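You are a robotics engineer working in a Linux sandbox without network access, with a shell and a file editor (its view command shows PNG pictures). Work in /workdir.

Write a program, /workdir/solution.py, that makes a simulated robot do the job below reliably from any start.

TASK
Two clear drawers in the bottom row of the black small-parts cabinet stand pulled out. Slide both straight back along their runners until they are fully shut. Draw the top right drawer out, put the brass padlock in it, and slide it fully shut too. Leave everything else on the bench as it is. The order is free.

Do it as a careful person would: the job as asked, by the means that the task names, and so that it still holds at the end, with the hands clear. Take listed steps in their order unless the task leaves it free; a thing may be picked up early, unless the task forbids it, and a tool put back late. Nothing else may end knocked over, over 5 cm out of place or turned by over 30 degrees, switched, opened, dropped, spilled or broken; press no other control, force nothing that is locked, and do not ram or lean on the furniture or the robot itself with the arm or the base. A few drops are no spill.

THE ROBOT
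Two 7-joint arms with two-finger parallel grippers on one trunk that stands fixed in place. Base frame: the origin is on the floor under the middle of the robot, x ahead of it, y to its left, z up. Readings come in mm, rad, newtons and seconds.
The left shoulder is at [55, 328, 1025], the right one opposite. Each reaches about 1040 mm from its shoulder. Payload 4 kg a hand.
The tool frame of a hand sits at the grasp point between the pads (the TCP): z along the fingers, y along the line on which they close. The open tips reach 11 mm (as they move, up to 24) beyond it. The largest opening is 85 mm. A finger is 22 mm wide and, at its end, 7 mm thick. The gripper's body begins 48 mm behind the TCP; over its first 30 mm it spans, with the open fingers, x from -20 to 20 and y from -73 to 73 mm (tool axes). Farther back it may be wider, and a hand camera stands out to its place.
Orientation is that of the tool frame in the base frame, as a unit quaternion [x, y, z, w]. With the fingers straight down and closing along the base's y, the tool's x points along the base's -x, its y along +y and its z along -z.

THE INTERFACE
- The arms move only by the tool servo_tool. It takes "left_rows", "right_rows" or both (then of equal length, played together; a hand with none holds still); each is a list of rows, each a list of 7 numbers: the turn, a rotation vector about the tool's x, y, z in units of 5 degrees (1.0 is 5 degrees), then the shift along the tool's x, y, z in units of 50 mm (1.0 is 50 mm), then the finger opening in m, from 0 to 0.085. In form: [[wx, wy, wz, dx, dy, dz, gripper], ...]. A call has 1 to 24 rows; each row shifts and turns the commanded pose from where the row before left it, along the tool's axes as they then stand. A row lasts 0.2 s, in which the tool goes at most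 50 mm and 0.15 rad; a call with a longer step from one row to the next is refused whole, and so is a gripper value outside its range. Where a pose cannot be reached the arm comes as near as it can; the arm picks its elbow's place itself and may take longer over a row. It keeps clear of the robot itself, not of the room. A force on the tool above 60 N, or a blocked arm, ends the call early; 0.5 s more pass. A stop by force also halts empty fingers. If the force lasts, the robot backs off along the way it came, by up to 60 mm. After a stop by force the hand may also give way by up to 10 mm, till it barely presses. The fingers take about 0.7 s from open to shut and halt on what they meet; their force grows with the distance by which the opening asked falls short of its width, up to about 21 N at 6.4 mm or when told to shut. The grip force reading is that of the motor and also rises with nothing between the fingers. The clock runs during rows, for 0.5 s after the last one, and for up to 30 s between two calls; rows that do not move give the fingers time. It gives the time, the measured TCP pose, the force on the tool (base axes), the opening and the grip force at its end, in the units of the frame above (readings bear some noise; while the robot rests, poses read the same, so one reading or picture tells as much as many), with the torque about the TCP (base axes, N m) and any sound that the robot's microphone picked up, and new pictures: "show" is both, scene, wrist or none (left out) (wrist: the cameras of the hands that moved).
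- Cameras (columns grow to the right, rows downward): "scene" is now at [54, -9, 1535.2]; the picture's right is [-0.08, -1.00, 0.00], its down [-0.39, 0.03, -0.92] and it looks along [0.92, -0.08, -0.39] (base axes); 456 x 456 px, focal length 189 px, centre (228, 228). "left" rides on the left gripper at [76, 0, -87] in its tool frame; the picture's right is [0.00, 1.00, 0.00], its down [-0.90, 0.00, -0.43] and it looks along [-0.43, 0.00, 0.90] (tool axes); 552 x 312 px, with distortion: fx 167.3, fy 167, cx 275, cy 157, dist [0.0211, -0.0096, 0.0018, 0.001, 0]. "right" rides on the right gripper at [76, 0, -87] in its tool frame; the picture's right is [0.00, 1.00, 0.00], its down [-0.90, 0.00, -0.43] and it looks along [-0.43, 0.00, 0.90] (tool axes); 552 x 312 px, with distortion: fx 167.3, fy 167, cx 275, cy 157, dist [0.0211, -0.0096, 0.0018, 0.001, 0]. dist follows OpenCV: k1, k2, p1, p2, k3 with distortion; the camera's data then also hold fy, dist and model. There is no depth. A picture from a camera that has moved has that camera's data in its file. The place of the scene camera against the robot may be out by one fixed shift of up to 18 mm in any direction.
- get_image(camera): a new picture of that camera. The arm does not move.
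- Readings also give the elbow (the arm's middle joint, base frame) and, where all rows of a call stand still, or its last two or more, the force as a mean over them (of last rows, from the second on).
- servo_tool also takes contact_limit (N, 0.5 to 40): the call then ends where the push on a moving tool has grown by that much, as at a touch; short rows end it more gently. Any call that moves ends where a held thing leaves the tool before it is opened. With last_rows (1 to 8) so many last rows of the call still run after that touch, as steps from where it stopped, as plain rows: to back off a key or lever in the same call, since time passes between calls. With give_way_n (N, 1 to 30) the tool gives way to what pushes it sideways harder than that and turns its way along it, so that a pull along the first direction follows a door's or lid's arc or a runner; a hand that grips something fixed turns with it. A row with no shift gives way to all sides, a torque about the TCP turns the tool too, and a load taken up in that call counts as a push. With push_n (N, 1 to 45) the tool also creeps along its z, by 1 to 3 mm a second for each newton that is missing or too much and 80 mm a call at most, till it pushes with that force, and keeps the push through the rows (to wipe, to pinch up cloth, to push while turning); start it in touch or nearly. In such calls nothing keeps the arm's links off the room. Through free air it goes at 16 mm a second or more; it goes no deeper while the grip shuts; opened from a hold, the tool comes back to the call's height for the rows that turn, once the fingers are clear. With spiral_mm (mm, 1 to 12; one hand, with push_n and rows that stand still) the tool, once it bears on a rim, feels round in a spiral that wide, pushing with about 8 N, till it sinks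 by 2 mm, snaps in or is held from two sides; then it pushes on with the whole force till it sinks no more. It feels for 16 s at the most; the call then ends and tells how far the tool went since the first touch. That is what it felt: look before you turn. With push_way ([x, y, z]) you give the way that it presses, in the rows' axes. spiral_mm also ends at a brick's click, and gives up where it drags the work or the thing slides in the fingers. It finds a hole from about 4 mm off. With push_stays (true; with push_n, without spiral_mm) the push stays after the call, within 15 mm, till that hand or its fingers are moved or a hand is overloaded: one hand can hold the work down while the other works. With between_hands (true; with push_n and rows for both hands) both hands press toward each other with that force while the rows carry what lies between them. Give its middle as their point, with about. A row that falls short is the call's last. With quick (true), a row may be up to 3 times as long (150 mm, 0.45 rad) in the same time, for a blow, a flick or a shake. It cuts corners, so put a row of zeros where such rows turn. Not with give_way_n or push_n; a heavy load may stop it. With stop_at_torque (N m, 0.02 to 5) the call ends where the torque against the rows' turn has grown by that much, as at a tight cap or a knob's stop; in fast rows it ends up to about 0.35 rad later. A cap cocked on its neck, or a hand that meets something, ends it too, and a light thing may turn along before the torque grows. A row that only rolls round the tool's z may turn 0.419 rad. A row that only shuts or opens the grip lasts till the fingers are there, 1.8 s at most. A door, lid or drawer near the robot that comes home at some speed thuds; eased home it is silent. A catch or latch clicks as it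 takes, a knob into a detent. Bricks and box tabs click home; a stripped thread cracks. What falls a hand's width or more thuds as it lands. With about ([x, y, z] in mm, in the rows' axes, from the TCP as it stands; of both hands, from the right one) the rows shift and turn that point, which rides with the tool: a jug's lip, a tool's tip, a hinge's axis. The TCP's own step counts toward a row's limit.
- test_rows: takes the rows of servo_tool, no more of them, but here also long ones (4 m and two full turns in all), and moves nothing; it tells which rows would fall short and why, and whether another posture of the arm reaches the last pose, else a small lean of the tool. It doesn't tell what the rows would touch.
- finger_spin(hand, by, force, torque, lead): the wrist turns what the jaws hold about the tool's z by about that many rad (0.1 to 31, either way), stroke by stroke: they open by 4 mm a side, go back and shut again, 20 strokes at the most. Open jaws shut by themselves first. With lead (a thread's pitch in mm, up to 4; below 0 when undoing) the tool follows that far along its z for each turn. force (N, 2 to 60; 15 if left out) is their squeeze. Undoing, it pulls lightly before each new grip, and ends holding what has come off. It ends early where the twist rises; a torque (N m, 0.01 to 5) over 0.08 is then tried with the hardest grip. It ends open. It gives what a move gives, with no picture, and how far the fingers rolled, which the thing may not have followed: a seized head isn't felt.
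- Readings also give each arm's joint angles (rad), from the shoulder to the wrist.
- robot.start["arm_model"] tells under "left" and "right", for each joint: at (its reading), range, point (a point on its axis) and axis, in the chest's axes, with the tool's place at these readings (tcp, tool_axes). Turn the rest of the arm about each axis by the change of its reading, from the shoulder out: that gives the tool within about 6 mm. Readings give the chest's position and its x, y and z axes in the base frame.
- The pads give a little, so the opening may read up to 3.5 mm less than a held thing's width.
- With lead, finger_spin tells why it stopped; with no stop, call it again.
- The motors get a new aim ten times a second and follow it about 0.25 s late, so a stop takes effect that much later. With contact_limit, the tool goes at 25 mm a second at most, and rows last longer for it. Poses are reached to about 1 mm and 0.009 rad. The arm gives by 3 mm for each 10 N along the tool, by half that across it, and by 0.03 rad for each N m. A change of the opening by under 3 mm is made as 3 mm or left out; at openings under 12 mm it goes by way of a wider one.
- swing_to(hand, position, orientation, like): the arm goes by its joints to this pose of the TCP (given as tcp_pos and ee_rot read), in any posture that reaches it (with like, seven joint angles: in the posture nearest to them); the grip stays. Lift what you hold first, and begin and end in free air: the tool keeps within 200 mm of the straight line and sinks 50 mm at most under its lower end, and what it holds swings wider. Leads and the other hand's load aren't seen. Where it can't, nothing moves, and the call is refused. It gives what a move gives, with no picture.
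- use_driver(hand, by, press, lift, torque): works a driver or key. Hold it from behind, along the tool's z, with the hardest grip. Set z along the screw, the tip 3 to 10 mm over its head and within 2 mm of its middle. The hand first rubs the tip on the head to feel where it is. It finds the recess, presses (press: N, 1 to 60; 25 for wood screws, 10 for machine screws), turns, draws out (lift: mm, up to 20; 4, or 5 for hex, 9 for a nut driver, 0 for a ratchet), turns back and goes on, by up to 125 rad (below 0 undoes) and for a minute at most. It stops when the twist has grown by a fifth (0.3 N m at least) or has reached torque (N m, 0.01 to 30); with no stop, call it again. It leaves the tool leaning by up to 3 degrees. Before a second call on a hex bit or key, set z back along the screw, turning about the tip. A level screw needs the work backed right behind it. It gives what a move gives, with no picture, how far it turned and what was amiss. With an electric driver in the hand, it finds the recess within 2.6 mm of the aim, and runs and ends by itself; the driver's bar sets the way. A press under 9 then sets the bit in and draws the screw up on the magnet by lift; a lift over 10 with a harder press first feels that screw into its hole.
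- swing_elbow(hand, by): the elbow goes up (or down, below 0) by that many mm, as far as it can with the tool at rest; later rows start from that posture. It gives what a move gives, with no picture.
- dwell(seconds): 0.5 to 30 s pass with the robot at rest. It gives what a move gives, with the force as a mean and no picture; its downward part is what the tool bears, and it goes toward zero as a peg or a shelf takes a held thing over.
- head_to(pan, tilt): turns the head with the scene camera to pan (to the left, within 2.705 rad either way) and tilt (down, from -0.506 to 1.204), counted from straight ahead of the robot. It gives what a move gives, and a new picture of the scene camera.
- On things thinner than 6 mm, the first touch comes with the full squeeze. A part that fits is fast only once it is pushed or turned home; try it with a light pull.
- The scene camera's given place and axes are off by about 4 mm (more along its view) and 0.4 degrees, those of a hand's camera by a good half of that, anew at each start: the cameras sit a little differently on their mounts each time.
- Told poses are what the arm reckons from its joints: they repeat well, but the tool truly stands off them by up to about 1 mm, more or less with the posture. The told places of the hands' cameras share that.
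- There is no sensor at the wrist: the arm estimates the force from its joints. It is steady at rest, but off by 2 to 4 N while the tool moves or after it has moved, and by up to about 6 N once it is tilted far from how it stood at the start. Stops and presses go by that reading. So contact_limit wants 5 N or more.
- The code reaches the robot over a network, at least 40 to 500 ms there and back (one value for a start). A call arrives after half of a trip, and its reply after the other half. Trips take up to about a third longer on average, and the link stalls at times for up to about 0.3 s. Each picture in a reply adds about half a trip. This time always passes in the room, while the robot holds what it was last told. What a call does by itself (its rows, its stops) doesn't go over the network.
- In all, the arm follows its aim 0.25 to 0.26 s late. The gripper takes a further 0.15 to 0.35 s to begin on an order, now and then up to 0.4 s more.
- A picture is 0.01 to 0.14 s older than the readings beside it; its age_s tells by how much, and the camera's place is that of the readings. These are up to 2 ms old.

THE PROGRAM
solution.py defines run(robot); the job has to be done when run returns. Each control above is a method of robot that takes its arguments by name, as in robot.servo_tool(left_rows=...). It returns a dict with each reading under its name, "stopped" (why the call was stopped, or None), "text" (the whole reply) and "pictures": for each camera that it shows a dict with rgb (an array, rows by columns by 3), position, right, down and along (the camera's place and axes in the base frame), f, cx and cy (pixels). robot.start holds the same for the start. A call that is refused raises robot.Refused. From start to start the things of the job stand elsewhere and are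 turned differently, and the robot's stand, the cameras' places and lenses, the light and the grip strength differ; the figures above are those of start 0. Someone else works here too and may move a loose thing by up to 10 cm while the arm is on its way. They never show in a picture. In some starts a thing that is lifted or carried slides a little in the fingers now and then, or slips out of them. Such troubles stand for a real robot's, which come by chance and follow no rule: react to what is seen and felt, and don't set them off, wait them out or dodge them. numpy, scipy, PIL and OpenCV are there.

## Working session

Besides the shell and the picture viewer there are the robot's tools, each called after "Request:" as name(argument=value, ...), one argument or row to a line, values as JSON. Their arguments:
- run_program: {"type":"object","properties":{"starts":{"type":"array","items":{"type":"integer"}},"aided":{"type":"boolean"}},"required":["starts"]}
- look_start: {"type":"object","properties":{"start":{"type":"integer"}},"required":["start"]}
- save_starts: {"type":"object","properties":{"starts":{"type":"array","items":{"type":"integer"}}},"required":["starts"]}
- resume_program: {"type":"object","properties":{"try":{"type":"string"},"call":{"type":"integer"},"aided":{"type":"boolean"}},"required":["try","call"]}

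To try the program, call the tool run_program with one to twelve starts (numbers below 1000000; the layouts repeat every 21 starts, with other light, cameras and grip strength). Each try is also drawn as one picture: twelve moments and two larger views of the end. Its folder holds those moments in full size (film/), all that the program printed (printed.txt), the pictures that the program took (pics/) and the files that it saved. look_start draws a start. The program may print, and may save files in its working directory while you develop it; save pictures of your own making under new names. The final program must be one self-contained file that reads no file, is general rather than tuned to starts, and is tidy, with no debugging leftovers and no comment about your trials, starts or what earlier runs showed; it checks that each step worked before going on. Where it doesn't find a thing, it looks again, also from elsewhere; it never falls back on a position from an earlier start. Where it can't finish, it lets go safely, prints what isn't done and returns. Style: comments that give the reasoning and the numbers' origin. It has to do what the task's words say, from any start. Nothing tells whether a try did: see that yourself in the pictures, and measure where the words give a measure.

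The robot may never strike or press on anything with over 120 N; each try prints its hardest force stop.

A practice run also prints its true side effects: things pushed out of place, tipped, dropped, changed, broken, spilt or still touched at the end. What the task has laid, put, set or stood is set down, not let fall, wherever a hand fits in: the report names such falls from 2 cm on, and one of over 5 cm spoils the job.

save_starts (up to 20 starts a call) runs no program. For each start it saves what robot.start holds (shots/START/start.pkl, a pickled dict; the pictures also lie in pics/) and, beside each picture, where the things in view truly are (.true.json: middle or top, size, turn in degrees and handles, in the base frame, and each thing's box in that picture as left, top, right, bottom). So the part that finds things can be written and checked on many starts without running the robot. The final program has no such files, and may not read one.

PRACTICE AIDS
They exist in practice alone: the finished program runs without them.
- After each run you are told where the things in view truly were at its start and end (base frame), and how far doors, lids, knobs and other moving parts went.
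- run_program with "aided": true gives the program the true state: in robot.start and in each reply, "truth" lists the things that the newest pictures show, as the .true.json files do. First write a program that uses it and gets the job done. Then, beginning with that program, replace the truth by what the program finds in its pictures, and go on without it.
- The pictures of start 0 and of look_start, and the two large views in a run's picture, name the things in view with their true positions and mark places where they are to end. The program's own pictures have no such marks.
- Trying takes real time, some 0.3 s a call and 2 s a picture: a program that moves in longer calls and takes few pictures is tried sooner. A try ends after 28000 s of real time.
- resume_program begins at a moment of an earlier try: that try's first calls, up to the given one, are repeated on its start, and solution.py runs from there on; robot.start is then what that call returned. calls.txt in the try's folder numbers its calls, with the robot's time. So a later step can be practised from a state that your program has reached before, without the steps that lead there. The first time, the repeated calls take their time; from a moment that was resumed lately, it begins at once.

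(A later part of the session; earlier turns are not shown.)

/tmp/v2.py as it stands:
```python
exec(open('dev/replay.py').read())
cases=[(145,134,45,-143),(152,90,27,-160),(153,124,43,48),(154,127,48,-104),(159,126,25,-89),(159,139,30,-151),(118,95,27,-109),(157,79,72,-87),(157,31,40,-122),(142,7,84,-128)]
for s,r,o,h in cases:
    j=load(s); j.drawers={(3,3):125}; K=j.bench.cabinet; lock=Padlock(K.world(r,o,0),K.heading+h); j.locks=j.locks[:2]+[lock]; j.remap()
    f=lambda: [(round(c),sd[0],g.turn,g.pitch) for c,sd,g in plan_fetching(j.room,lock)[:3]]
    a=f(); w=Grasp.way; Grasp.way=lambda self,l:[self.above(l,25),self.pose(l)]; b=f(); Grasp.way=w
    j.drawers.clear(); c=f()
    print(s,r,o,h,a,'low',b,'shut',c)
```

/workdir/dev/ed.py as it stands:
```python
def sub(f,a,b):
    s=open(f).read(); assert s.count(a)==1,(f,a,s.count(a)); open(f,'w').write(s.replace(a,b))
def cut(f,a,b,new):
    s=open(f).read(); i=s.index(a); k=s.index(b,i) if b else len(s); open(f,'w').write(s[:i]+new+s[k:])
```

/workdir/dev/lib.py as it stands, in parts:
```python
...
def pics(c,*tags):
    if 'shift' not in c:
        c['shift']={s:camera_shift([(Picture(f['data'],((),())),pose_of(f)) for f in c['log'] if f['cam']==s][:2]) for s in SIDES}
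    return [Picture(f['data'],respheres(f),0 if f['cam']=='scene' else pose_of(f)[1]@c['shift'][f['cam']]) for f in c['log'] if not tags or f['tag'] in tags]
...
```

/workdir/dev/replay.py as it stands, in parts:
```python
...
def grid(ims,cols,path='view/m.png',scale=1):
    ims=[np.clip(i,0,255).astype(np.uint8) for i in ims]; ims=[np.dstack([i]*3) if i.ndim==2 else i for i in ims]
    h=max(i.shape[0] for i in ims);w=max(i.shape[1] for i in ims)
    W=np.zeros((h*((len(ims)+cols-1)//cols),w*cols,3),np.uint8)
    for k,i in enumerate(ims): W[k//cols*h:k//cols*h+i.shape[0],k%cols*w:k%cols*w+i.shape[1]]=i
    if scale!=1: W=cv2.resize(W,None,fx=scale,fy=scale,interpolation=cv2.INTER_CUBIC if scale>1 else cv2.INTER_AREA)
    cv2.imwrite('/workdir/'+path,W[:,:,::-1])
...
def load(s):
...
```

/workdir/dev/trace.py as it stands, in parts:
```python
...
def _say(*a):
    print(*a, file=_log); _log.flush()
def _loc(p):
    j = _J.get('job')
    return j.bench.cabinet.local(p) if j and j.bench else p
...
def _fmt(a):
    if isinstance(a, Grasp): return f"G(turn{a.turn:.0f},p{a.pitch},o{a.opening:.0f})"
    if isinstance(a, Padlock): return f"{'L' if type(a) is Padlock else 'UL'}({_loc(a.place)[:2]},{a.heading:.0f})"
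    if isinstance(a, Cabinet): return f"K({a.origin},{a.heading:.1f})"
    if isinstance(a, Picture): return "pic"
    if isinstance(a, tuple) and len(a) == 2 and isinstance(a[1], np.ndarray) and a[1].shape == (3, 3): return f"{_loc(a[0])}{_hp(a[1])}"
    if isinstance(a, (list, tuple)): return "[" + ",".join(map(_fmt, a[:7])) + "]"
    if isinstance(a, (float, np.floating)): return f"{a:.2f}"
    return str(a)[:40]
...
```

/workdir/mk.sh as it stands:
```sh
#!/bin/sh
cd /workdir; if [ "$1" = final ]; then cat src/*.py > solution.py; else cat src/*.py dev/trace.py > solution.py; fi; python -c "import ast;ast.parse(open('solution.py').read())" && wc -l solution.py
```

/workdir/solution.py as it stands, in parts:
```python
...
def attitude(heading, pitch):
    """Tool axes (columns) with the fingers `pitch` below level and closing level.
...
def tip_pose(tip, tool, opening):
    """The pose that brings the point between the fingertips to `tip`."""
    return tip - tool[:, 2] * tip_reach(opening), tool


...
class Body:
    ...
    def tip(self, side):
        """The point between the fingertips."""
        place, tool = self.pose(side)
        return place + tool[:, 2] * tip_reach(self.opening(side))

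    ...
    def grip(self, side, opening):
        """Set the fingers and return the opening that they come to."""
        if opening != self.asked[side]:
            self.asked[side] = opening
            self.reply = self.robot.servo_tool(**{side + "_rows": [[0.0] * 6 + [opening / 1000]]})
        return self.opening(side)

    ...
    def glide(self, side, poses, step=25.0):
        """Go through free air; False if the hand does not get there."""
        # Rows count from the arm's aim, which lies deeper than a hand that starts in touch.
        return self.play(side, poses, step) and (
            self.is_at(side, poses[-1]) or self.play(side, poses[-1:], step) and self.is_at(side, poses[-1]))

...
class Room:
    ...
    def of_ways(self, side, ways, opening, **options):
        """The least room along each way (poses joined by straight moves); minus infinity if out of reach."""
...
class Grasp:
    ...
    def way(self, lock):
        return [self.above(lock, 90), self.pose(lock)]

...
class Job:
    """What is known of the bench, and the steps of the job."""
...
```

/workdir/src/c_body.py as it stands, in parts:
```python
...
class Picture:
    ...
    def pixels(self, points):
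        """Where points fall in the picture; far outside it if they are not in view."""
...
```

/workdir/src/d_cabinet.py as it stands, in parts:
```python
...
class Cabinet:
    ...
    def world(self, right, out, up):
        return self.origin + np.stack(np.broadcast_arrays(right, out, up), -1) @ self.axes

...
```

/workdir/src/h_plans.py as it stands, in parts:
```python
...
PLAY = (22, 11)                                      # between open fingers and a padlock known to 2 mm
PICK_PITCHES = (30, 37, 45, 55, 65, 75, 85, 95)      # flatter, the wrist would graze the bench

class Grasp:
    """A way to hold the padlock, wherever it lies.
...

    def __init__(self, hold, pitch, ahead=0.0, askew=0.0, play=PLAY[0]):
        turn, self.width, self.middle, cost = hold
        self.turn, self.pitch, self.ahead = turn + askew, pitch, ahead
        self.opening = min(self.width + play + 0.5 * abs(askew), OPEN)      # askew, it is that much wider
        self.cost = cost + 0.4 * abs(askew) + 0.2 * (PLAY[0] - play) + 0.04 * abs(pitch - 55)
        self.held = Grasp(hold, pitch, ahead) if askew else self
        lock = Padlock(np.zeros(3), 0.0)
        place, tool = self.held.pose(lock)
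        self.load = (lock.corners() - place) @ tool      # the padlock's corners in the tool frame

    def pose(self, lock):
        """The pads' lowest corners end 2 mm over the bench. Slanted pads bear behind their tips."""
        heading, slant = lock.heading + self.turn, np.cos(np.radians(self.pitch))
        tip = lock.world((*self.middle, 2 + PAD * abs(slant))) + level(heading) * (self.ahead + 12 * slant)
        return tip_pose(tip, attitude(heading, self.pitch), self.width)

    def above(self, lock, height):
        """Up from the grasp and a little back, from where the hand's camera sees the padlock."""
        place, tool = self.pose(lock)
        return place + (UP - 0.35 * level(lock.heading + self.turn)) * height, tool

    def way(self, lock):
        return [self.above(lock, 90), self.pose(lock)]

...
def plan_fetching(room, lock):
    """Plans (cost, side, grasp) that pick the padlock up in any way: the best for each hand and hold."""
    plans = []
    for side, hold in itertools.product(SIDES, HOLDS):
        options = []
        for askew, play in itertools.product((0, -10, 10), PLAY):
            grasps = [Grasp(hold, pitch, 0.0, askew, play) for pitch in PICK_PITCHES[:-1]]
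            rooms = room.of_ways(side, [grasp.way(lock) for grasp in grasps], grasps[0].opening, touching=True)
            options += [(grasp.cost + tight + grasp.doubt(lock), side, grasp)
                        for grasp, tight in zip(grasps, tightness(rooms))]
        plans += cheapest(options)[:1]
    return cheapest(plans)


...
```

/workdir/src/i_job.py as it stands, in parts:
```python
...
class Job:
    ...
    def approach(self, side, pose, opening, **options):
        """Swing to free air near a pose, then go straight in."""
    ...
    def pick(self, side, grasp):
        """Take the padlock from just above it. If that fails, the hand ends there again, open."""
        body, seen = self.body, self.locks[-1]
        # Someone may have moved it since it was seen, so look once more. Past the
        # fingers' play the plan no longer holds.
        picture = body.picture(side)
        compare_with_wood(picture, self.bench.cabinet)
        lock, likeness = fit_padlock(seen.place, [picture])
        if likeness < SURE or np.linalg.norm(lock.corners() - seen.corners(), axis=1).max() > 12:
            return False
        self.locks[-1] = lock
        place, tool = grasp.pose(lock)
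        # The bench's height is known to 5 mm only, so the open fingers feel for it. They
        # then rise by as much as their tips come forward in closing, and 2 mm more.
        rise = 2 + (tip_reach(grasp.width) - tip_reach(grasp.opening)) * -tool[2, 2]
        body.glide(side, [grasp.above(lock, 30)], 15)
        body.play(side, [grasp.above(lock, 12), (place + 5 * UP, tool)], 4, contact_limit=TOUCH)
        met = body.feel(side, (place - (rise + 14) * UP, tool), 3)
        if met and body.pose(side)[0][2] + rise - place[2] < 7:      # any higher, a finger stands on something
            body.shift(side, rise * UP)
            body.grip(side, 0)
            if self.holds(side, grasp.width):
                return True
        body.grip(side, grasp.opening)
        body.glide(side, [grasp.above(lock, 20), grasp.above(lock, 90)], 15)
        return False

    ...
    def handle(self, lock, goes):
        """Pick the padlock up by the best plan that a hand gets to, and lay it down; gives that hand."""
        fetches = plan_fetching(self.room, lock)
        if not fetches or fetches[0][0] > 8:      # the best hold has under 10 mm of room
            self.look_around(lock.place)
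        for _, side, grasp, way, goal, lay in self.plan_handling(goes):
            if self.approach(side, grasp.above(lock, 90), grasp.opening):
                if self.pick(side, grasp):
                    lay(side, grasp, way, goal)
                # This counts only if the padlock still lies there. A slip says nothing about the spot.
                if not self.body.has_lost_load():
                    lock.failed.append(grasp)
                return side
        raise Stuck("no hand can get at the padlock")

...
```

```bash
cd /workdir/src && cat > /tmp/e1.py <<'EOF'
exec(open('/workdir/dev/ed.py').read())
sub('h_plans.py','''PICK_PITCHES = (''','''HOVERS = (90, 50)                                    # heights of a last look; the low one fits under the drawer
PICK_PITCHES = (''')
sub('h_plans.py','''askew=0.0, play=PLAY[0]):
        turn, self.width, self.middle, cost = hold
        self.turn, self.pitch, self.ahead = turn + askew, pitch, ahead
''','''askew=0.0, play=PLAY[0], hover=HOVERS[0]):
        turn, self.width, self.middle, cost = hold
        self.turn, self.pitch, self.ahead, self.hover = turn + askew, pitch, ahead, hover
''')
sub('h_plans.py','''0.2 * (PLAY[0] - play) + 0.04 * abs(pitch - 55)''','''0.2 * (PLAY[0] - play) + 0.04 * (abs(pitch - 55) + HOVERS[0] - hover)''')
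sub('h_plans.py','''        return [self.above(lock, 90), self.pose(lock)]''','''        return [self.above(lock, self.hover), self.pose(lock)]''')
sub('h_plans.py','''        for askew, play in itertools.product((0, -10, 10), PLAY):
            grasps = [Grasp(hold, pitch, 0.0, askew, play) for pitch in PICK_PITCHES[:-1]]''','''        for askew, play in itertools.product((0, -10, 10), PLAY):
            grasps = [Grasp(hold, pitch, 0.0, askew, play, hover) for pitch in PICK_PITCHES[:-1] for hover in HOVERS]''')
sub('i_job.py','''[grasp.above(lock, 20), grasp.above(lock, 90)]''','''[grasp.above(lock, 20), grasp.above(lock, grasp.hover)]''')
sub('i_job.py','''self.approach(side, grasp.above(lock, 90), grasp.opening)''','''self.approach(side, grasp.above(lock, grasp.hover), grasp.opening)''')
EOF
python /tmp/e1.py && cd .. && cat > /tmp/v.py <<'EOF'
exec(open('dev/replay.py').read())
j=load(144); P=j.pics(); K=j.bench.cabinet; p=P[-1]
uv=p.pixels(K.world(145,65,250)[None,None])[0,0].astype(int); u,v=uv
a=cv2.resize(p.rgb[max(v-80,0):v+80,u-80:u+80],None,fx=3,fy=3,interpolation=cv2.INTER_CUBIC)
grid([a],1)
EOF
python /tmp/v.py; python /tmp/v2.py | cut -d l -f1-4 | cut -c1-100
```

```text
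145 134 45 -143 [(3, 'r', 180, 30), (10, 'l', 100, 30), (10, 'l', 113, 37)] low [(1, '
152 90 27 -160 [(47, 'r', 170, 30)] low [(4, 'r', 170, 45)] shut [(4, 'r', 170, 45)]
153 124 43 48 [(7, 'r', -10, 30), (9, 'r', -42, 30), (13, 'r', -67, 37)] low [(5, 'r', -10, 30), (6,
154 127 48 -104 [(6, 'l', 90, 37), (6, 'r', 90, 37), (10, 'r', 113, 37)] low [(3, 'r', 90, 45), (4, 
159 126 25 -89 [(6, 'l', 90, 30), (8, 'r', 90, 37), (11, 'l', 113, 30)] low [(3, '
159 139 30 -151 [(3, 'r', 180, 30), (7, 'l', 170, 30), (15, 'l', 123, 30)] low [(1, '
118 95 27 -109 [(6, 'l', 90, 30), (11, 'l', 113, 30), (12, 'r', 100, 37)] low [(4, '
157 79 72 -87 [(5, 'l', 90, 37), (5, 'r', 90, 37), (10, 'r', 67, 45)] low [(3, 'l', 90, 45), (3, 'r'
157 31 40 -122 [(8, 'r', 113, 45), (9, 'l', 113, 37), (11, 'l', 100, 30)] low [(8, 'r', 113, 55), (9
142 7 84 -128 [(5, 'r', 90, 75), (6, 'r', 180, 30), (8, 'l', 170, 30)] low [(0, 'r', 180, 45), (3, '
```

View /workdir/view/m.png

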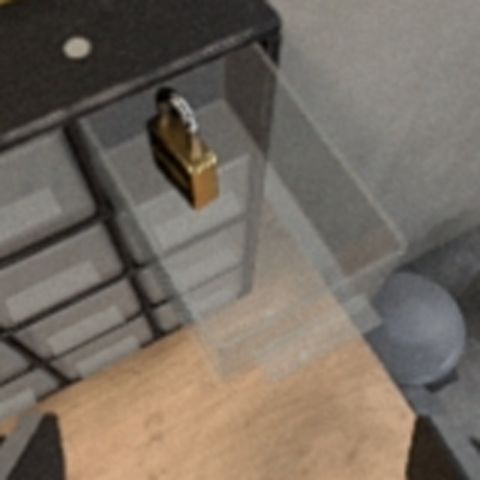

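```bash
cd /workdir && cat > dev/under.py <<'EOF'


# ======== practice only: leave the padlock under the open drawer, near the face
_carry2 = Job.carry
_drops = [0]
_rng = np.random.default_rng()
def _c2(self, side, grasp, way):
    if _drops[0] >= 3 or len(way) < 6: return _carry2(self, side, grasp, way)
    K = self.bench.cabinet
    ways = []
    for _ in range(150):
        tool = attitude(K.heading + _rng.uniform(-70, 70), _rng.uniform(25, 50))
        r, o = _rng.uniform(70, 160), _rng.uniform(25, 55)
        ways.append([*way[:-2], tip_pose(K.world(r - 30, o + 40, 60), tool, 40), tip_pose(K.world(r, o, 32), tool, 40)])
    rooms = self.room.of_ways(side, ways, 62, touching=True, load=grasp.load)
    good = np.flatnonzero(rooms > 6)
    if not len(good): _say('!nounder'); return _carry2(self, side, grasp, way)
    _drops[0] += 1
    w = ways[good[0]]
    if self.body.glide(side, w[:1], 10) and self.body.glide(side, w[1:], 20):
        self.body.grip(side, grasp.opening)
        _say(f"!DROP{_loc(self.body.tip(side)).round()}".replace('.', '').replace('  ', ' '))
        self.body.glide(side, w[-2:-1], 10)
    return False
Job.carry = _c2
EOF
sed -i 's/,o{a.opening:.0f})"/,o{a.opening:.0f}{"" if a.hover == 90 else ",LOW"})"/' dev/trace.py; ./mk.sh && cat dev/under.py >> solution.py
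```

```text
1667 solution.py
```

Request:
run_program(
  starts=[145,152,154,159,157],
)

```text
start 145: the program ran to its end; ended at 354 s after 123 calls; force stops 0; side effects: none; picture: runs/027_start145/film.png
truly, at the start (base frame, mm): bottom left fixings cabinet drawer middle [900.0, -30.0, 909.0], slid to 100.0 (shut 0.0, open 125.0); bottom second fixings cabinet drawer middle [832.0, -99.0, 909.0], slid to 100.0 (shut 0.0, open 125.0); top right fixings cabinet drawer middle [765.0, -306.0, 1128.0], slid to 0.0 (shut 0.0, open 125.0); padlock middle [971.0, 322.0, 887.0], turned 143.0 degrees; top right fixings cabinet drawer inside top [767.0, -308.0, 1111.0], turned -135.0 degrees; second right fixings cabinet drawer middle [765.0, -306.0, 1055.0], slid to 0.0 (shut 0.0, open 125.0); torch middle [458.0, 8.0, 902.0], turned -130.0 degrees; third right fixings cabinet drawer middle [765.0, -306.0, 982.0], slid to 0.0 (shut 0.0, open 125.0); safety goggles middle [629.0, 36.0, 917.0], turned -115.0 degrees
truly, at the end (base frame, mm): bottom left fixings cabinet drawer middle [971.0, -101.0, 909.0], slid to -0.0 (shut 0.0, open 125.0); bottom second fixings cabinet drawer middle [903.0, -169.0, 909.0], slid to -0.0 (shut 0.0, open 125.0); top right fixings cabinet drawer middle [765.0, -306.0, 1128.0], slid to -0.0 (shut 0.0, open 125.0); padlock middle [743.0, -286.0, 1118.0], turned 49.0 degrees; top right fixings cabinet drawer inside top [767.0, -308.0, 1111.0], turned -135.0 degrees
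truly, parts that move: bottom left fixings cabinet drawer slides from 0 (shut) to 125 (open) mm: 100 at the start, -0 to 100 on the way, -0 at the end; bottom second fixings cabinet drawer slides from 0 (shut) to 125 (open) mm: 100 at the start, -0 to 100 on the way, -0 at the end; top right fixings cabinet drawer slides from 0 (shut) to 125 (open) mm: 0 at the start, 0 to 124.8 on the way, -0 at the end; second right fixings cabinet drawer slides from 0 (shut) to 125 (open) mm: 0 at the start, 0 to 0 on the way, 0 at the end; third right fixings cabinet drawer slides from 0 (shut) to 125 (open) mm: 0 at the start, 0 to 0 on the way, 0 at the end; second third fixings cabinet drawer slides from 0 (shut) to 125 (open) mm: 0 at the start, 0 to 0 on the way, 0 at the end; top third fixings cabinet drawer slides from 0 (shut) to 125 (open) mm: 0 at the start, 0 to 0 on the way, 0 at the end; third third fixings cabinet drawer slides from 0 (shut) to 125 (open) mm: 0 at the start, 0 to 0 on the way, 0 at the end

start 152: the program ran to its end; ended at 462 s after 165 calls; force stops 0; side effects: none; picture: runs/027_start152/film.png
truly, at the start (base frame, mm): bottom left fixings cabinet drawer middle [908.0, -135.0, 909.0], slid to 100.0 (shut 0.0, open 125.0); bottom second fixings cabinet drawer middle [908.0, -232.0, 909.0], slid to 100.0 (shut 0.0, open 125.0); top right fixings cabinet drawer middle [1008.0, -426.0, 1128.0], slid to 0.0 (shut 0.0, open 125.0); padlock middle [638.0, 92.0, 887.0], turned 90.0 degrees; torch middle [568.0, -420.0, 902.0], turned -85.0 degrees; thirteen millimetre socket middle [598.0, 320.0, 902.0], turned 30.0 degrees; eight millimetre socket middle [598.0, 360.0, 902.0], turned 0.0 degrees; seventeen millimetre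 socket middle [598.0, 280.0, 902.0], turned 60.0 degrees; safety goggles middle [669.0, -279.0, 917.0], turned -70.0 degrees; pencil middle [535.0, 100.0, 884.0], turned -75.0 degrees; spring clamp middle [726.0, 295.0, 892.0], turned -100.0 degrees; wooden mallet middle [695.0, 620.0, 910.0], turned -88.0 degrees
truly, at the end (base frame, mm): bottom left fixings cabinet drawer middle [1008.0, -135.0, 909.0], slid to -0.0 (shut 0.0, open 125.0); bottom second fixings cabinet drawer middle [1008.0, -232.0, 909.0], slid to -0.0 (shut 0.0, open 125.0); top right fixings cabinet drawer middle [1008.0, -426.0, 1128.0], slid to -0.0 (shut 0.0, open 125.0); padlock middle [979.0, -432.0, 1118.0], turned 102.0 degrees; top right fixings cabinet drawer inside top [1010.0, -426.0, 1111.0], turned -90.0 degrees
truly, parts that move: bottom left fixings cabinet drawer slides from 0 (shut) to 125 (open) mm: 100 at the start, -0 to 100 on the way, -0 at the end; bottom second fixings cabinet drawer slides from 0 (shut) to 125 (open) mm: 100 at the start, -0 to 100 on the way, -0 at the end; top right fixings cabinet drawer slides from 0 (shut) to 125 (open) mm: 0 at the start, 0 to 124.8 on the way, -0 at the end; second third fixings cabinet drawer slides from 0 (shut) to 125 (open) mm: 0 at the start, 0 to 0 on the way, 0 at the end; second second fixings cabinet drawer slides from 0 (shut) to 125 (open) mm: 0 at the start, 0 to 0 on the way, 0 at the end; top third fixings cabinet drawer slides from 0 (shut) to 125 (open) mm: 0 at the start, 0 to 0 on the way, 0 at the end; top second fixings cabinet drawer slides from 0 (shut) to 125 (open) mm: 0 at the start, 0 to 0 on the way, 0 at the end; third third fixings cabinet drawer slides from 0 (shut) to 125 (open) mm: 0 at the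 start, 0 to 0 on the way, 0 at the end

start 154: the program ran to its end; ended at 527 s after 183 calls; force stops 0; side effects: none; picture: runs/027_start154/film.png
truly, at the start (base frame, mm): bottom left fixings cabinet drawer middle [908.0, 165.0, 909.0], slid to 100.0 (shut 0.0, open 125.0); bottom second fixings cabinet drawer middle [908.0, 68.0, 909.0], slid to 100.0 (shut 0.0, open 125.0); top right fixings cabinet drawer middle [1008.0, -126.0, 1128.0], slid to 0.0 (shut 0.0, open 125.0); padlock middle [599.0, 463.0, 887.0], turned -147.0 degrees; top right fixings cabinet drawer inside top [1010.0, -126.0, 1111.0], turned -90.0 degrees; pencil middle [499.0, 400.0, 884.0], turned -75.0 degrees; mug middle [619.0, 260.0, 927.0], turned -60.0 degrees; torch middle [568.0, -120.0, 902.0], turned -85.0 degrees; seventeen millimetre socket middle [598.0, 580.0, 902.0], turned 60.0 degrees; tape measure middle [729.0, 380.0, 913.0], turned -40.0 degrees; thirteen millimetre socket middle [598.0, 620.0, 902.0], turned 30.0 degrees
truly, at the end (base frame, mm): bottom left fixings cabinet drawer middle [1008.0, 165.0, 909.0], slid to -0.0 (shut 0.0, open 125.0); bottom second fixings cabinet drawer middle [1008.0, 68.0, 909.0], slid to -0.0 (shut 0.0, open 125.0); top right fixings cabinet drawer middle [1008.0, -126.0, 1128.0], slid to -0.0 (shut 0.0, open 125.0); padlock middle [987.0, -124.0, 1118.0], turned 91.0 degrees; top right fixings cabinet drawer inside top [1010.0, -126.0, 1111.0], turned -90.0 degrees
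truly, parts that move: bottom left fixings cabinet drawer slides from 0 (shut) to 125 (open) mm: 100 at the start, -0 to 100 on the way, -0 at the end; bottom second fixings cabinet drawer slides from 0 (shut) to 125 (open) mm: 100 at the start, -0 to 100 on the way, -0 at the end; top right fixings cabinet drawer slides from 0 (shut) to 125 (open) mm: 0 at the start, 0 to 124.8 on the way, -0 at the end; second second fixings cabinet drawer slides from 0 (shut) to 125 (open) mm: 0 at the start, 0 to 0 on the way, 0 at the end; top second fixings cabinet drawer slides from 0 (shut) to 125 (open) mm: 0 at the start, 0 to 0 on the way, 0 at the end; second third fixings cabinet drawer slides from 0 (shut) to 125 (open) mm: 0 at the start, 0 to 0 on the way, 0 at the end; top third fixings cabinet drawer slides from 0 (shut) to 125 (open) mm: 0 at the start, 0 to 0 on the way, 0 at the end; third second fixings cabinet drawer slides from 0 (shut) to 125 (open) mm: 0 at the start, 0 to 0 on the way, 0 at the end

start 159: the program ran to its end; ended at 664 s after 203 calls; force stops 0; side effects: none; picture: runs/027_start159/film.png
truly, at the start (base frame, mm): bottom left fixings cabinet drawer middle [658.0, 516.0, 909.0], slid to 100.0 (shut 0.0, open 125.0); bottom second fixings cabinet drawer middle [658.0, 419.0, 909.0], slid to 100.0 (shut 0.0, open 125.0); top right fixings cabinet drawer middle [758.0, 225.0, 1128.0], slid to 0.0 (shut 0.0, open 125.0); padlock middle [451.0, 920.0, 887.0], turned 114.0 degrees; pencil middle [348.0, 804.0, 884.0], turned -75.0 degrees; mug middle [468.0, 664.0, 927.0], turned -60.0 degrees; seventeen millimetre socket middle [348.0, 930.0, 902.0], turned 60.0 degrees; safety goggles middle [419.0, 371.0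, 917.0], turned -70.0 degrees; thirteen millimetre socket middle [348.0, 970.0, 902.0], turned 30.0 degrees
truly, at the end (base frame, mm): bottom left fixings cabinet drawer middle [758.0, 516.0, 909.0], slid to -0.0 (shut 0.0, open 125.0); bottom second fixings cabinet drawer middle [758.0, 419.0, 909.0], slid to -0.0 (shut 0.0, open 125.0); top right fixings cabinet drawer middle [758.0, 225.0, 1128.0], slid to -0.0 (shut 0.0, open 125.0); padlock middle [746.0, 226.0, 1118.0], turned -88.0 degrees; top right fixings cabinet drawer inside top [760.0, 225.0, 1111.0], turned -90.0 degrees
truly, parts that move: bottom left fixings cabinet drawer slides from 0 (shut) to 125 (open) mm: 100 at the start, -0 to 100 on the way, -0 at the end; bottom second fixings cabinet drawer slides from 0 (shut) to 125 (open) mm: 100 at the start, -0 to 100 on the way, -0 at the end; top right fixings cabinet drawer slides from 0 (shut) to 125 (open) mm: 0 at the start, 0 to 124.8 on the way, -0 at the end; top third fixings cabinet drawer slides from 0 (shut) to 125 (open) mm: 0 at the start, 0 to 0 on the way, 0 at the end; top second fixings cabinet drawer slides from 0 (shut) to 125 (open) mm: 0 at the start, 0 to 0 on the way, 0 at the end; second second fixings cabinet drawer slides from 0 (shut) to 125 (open) mm: 0 at the start, 0 to 0 on the way, 0 at the end; second third fixings cabinet drawer slides from 0 (shut) to 125 (open) mm: 0 at the start, 0 to 0 on the way, 0 at the end; third second fixings cabinet drawer slides from 0 (shut) to 125 (open) mm: 0 at the start, 0 to 0 on the way, 0 at the end

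start 157: the program ran to its end; ended at 648 s after 243 calls; force stops 0; side effects: none; picture: runs/027_start157/film.png
truly, at the start (base frame, mm): bottom left fixings cabinet drawer middle [971.0, -101.0, 909.0], slid to 100.0 (shut 0.0, open 125.0); bottom second fixings cabinet drawer middle [903.0, -169.0, 909.0], slid to 100.0 (shut 0.0, open 125.0); top right fixings cabinet drawer middle [836.0, -377.0, 1128.0], slid to 0.0 (shut 0.0, open 125.0); padlock middle [944.0, 279.0, 887.0], turned 178.0 degrees; top right fixings cabinet drawer inside top [837.0, -378.0, 1111.0], turned -135.0 degrees; torch middle [529.0, -62.0, 902.0], turned -130.0 degrees
truly, at the end (base frame, mm): bottom left fixings cabinet drawer middle [1042.0, -171.0, 909.0], slid to -0.0 (shut 0.0, open 125.0); bottom second fixings cabinet drawer middle [973.0, -240.0, 909.0], slid to -0.0 (shut 0.0, open 125.0); top right fixings cabinet drawer middle [836.0, -377.0, 1128.0], slid to -0.0 (shut 0.0, open 125.0); padlock middle [826.0, -367.0, 1118.0], turned -136.0 degrees; top right fixings cabinet drawer inside top [837.0, -378.0, 1111.0], turned -135.0 degrees
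truly, parts that move: bottom left fixings cabinet drawer slides from 0 (shut) to 125 (open) mm: 100 at the start, -0 to 100 on the way, -0 at the end; bottom second fixings cabinet drawer slides from 0 (shut) to 125 (open) mm: 100 at the start, -0 to 100 on the way, -0 at the end; top right fixings cabinet drawer slides from 0 (shut) to 125 (open) mm: 0 at the start, 0 to 124.8 on the way, -0 at the end; second third fixings cabinet drawer slides from 0 (shut) to 125 (open) mm: 0 at the start, 0 to 0 on the way, 0 at the end; top third fixings cabinet drawer slides from 0 (shut) to 125 (open) mm: 0 at the start, 0 to 0 on the way, 0 at the end; second right fixings cabinet drawer slides from 0 (shut) to 125 (open) mm: 0 at the start, 0 to 0 on the way, 0 at the end; third third fixings cabinet drawer slides from 0 (shut) to 125 (open) mm: 0 at the start, 0 to 0 on the way, 0 at the end; third right fixings cabinet drawer slides from 0 (shut) to 125 (open) mm: 0 at the start, 0 to 0 on the way, 0 at the end
```

```bash
cd /workdir && python dev/brief.py 027 | tail -60; awk 'length>120 {print FILENAME": "FNR}' src/*.py; wc -l src/*.py; cat mk.sh
```

```text
027_start145 cab(z880.8,-45.1,0.89) SS see(-458,228,-129:0.72) see(-459,228,-126:0.83) pull !around(27>18) !plan(70a;14s) pick l(100,p37,o78) gl0.92 rest([-160 370 ],240) !rooms(9,17,hz10) see(-161,366,-133:0.84) !plan(27i;16s) pick l(180,p95,o62) gl0.89 MISS see(-127,403,-133:0.94) !plan(30i;1s) pick l(180,p95,o62) gl0.87 drawer !nounder !rooms(46,23,hz29) IN shut[3,3] <c>
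027_start152 cab(z879.6,0.4,0.88) SS see(-377,281,-179:0.72) see(-377,282,-179:0.98) pull !plan(44i;22s) pick r(180,p75,o62) gl0.99 drawer !DROP[97 50 35] see(101,62,159:0.80) !plan(28i;12s) pick r(180,p37,o62) gl0.85 drawer !DROP[123 47 35] see(124,46,165:0.77) !plan(48a;7s) ! route r 1 room 29 from [ 86.7 197.8 148.2]h-4p57 to [ -4.6 193.4 194.1]h-16p5 ! route r 2 room 29 from [ 84.3 243.1 237.6]h-4p57 to [ -4.6 193.4 194.1]h-16p5 pick r(180,p30,o62,LOW) gl0.88 rest([50 55 ],140) !rooms(24,23,hz0) ! route r 3 room 16 from [24.1 86.3 92.4]h-40p30 to [ 47.9 154.  157.7]h-0p62 see(51,56,143:0.82) !plan(25i;1s) pick r(180,p37,o62) gl0.89 drawer !DROP[72 54 34] see(77,53,139:0.71) !plan(23i;1s) pick r(180,p30,o62) gl0.83 drawer !rooms(19,23,hz16) IN shut[3,3] <c>
027_start154 cab(z879.,-0.1,0.86) SS see(-453,343,-59:0.70) see(-452,344,-57:0.75) pull !plan(58a;10s) pick l(180,p55,o62) gl0.89 rest([-265 125 ],240) !rooms(30,17,hz14) see(-266,125,-121:0.91) !plan(32i;8s) pick r(180,p30,o62) gl0.86 drawer !DROP[123 47 35] see(121,55,-169:0.72) !plan(49a;5s) pick r(180,p30,o62,LOW) gl0.60 rest([155 195 ],220) !rooms(24,32,hz0) see(154,194,-140:0.77) !plan(23i;0s) pick r(180,p75,o62) gl0.80 drawer !DROP[139 31 35] see(137,38,178:0.63) !plan(59a;6s) pick r(180,p30,o62,LOW) gl0.61 rest([155 265 ],280) !rooms(24,30,hz0) see(150,268,-81:0.88) !plan(22i;1s) pick r(180,p95,o62) gl0.87 drawer !nounder !rooms(24,18,hz21) IN shut[3,3] <c>
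027_start157 cab(z879.8,-44.6,0.88) SS see(-409,320,-93:0.85) see(-409,318,-95:0.91) pull !around(8>8) !plan(83a;7s) pick l(80,p45,o85) gl0.95 MISS see(-389,305,-107:0.95) !around(12>12) !plan(92a;5s) pick l(67,p37,o85) gl0.99 rest([-230 370 ],220) !rooms(13,17,hz6) see(-232,371,-136:0.88) !plan(60i;11s) pick r(180,p37,o62) gl0.92 drawer !DROP[149 58 34] see(145,59,-172:0.66) !plan(26i;0s) pick r(180,p30,o62) gl0.84 drawer !DROP[133 52 35] see(135,56,146:0.64) !plan(59a;6s) SHORT:. swing r False tip[204.8 169.6 119. ]h53p47 w85.2 F[ 0.7 -1.2  2.6]   t=393.1 WANTED [568.7 148.5 520.2]h20p3 ! route l 2 room 33 from [-171.2  879.4  520.5]h69p30 to [143.7 104.1 117.6]h10p5 pick l(180,p30,o62,LOW) gl0.75 rest([120 90 ],140) !rooms(24,32,hz0) see(116,94,152:0.45) see(121,91,140:0.82) !plan(26i;0s) pick r(180,p30,o62) gl0.77 drawer !DROP[101 47 35] ! route r 1 room -105 from [ 55.5 133.2 109.2]h-18p44 to [196.9 177.5 101.6]h54p36 see(106,57,87:0.64) !plan(71a;7s) pick r(-90,p30,o84,LOW) gl0.90 rest([155 160 ],80) !rooms(23,28,hz0) see(154,161,81:0.89) !plan(23i;0s) pick r(0,p30,o62) gl0.86 drawer !rooms(23,23,hz22) IN shut[3,3] <c>
027_start159 cab(z876.9,-0.1,0.85) SS see(-555,223,-156:0.62) see(-552,223,-156:0.98) pull !plan(42a;34s) pick l(180,p55,o62) gl0.97 rest([-195 300 ],160) !rooms(22,17,hz12) SLIP[-551.   224.6   35.9] see(-550,232,-162:0.97) !plan(47i;25s) pick l(180,p65,o62) gl0.97 drawer SLIP[-540.8  258.7   91.8] see(-526,263,175:0.95) !plan(38i;28s) pick l(180,p85,o62) gl0.98 MISS see(-507,180,178:0.86) !plan(54a;20s) pick l(-90,p65,o84) gl0.98 rest([-300 55 ],60) !rooms(25,13,hz3) SLIP[-506.2  194.    25.8] see(-505,189,174:0.96) !plan(52i;21s) pick l(180,p45,o62) gl0.95 drawer SLIP[54.3 91.7 73.6] see(28,111,137:0.93) !plan(19i;1s) pick l(0,p95,o62) gl0.90 drawer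 !DROP[102 50 34] ! route l 2 room -99 from [ 58.8 100.7 121.6]h-50p29 to [ 65.9 202.  148.6]h-3p56 ! route l 2 room 20 from [ 25.5 129.4 145. ]h-50p29 to [ 65.9 202.  148.6]h-3p56 ! route l 2 room 21 from [ 25.7 129.2 146. ]h-50p29 to [ 65.9 202.  148.6]h-3p56 see(107,47,-52:0.68) !plan(63a;13s) pick l(10,p30,o67) gl0.89 rest([120 90 ],280) !rooms(14,24,hz0) SLIP[109.4  55.3  35.5] see(102,58,-43:0.62) !plan(16i;1s) pick l(0,p37,o62) gl0.89 drawer !rooms(24,23,hz16) IN shut[3,3] <c>
   25 src/a_head.py
  168 src/b_robot.py
  191 src/c_body.py
   88 src/d_cabinet.py
  115 src/e_bench.py
  105 src/f_lock.py
  169 src/g_room.py
  290 src/h_plans.py
  415 src/i_job.py
 1566 total
#!/bin/sh
cd /workdir; if [ "$1" = final ]; then cat src/*.py > solution.py; else cat src/*.py dev/trace.py > solution.py; fi; python -c "import ast;ast.parse(open('solution.py').read())" && wc -l solution.py
```

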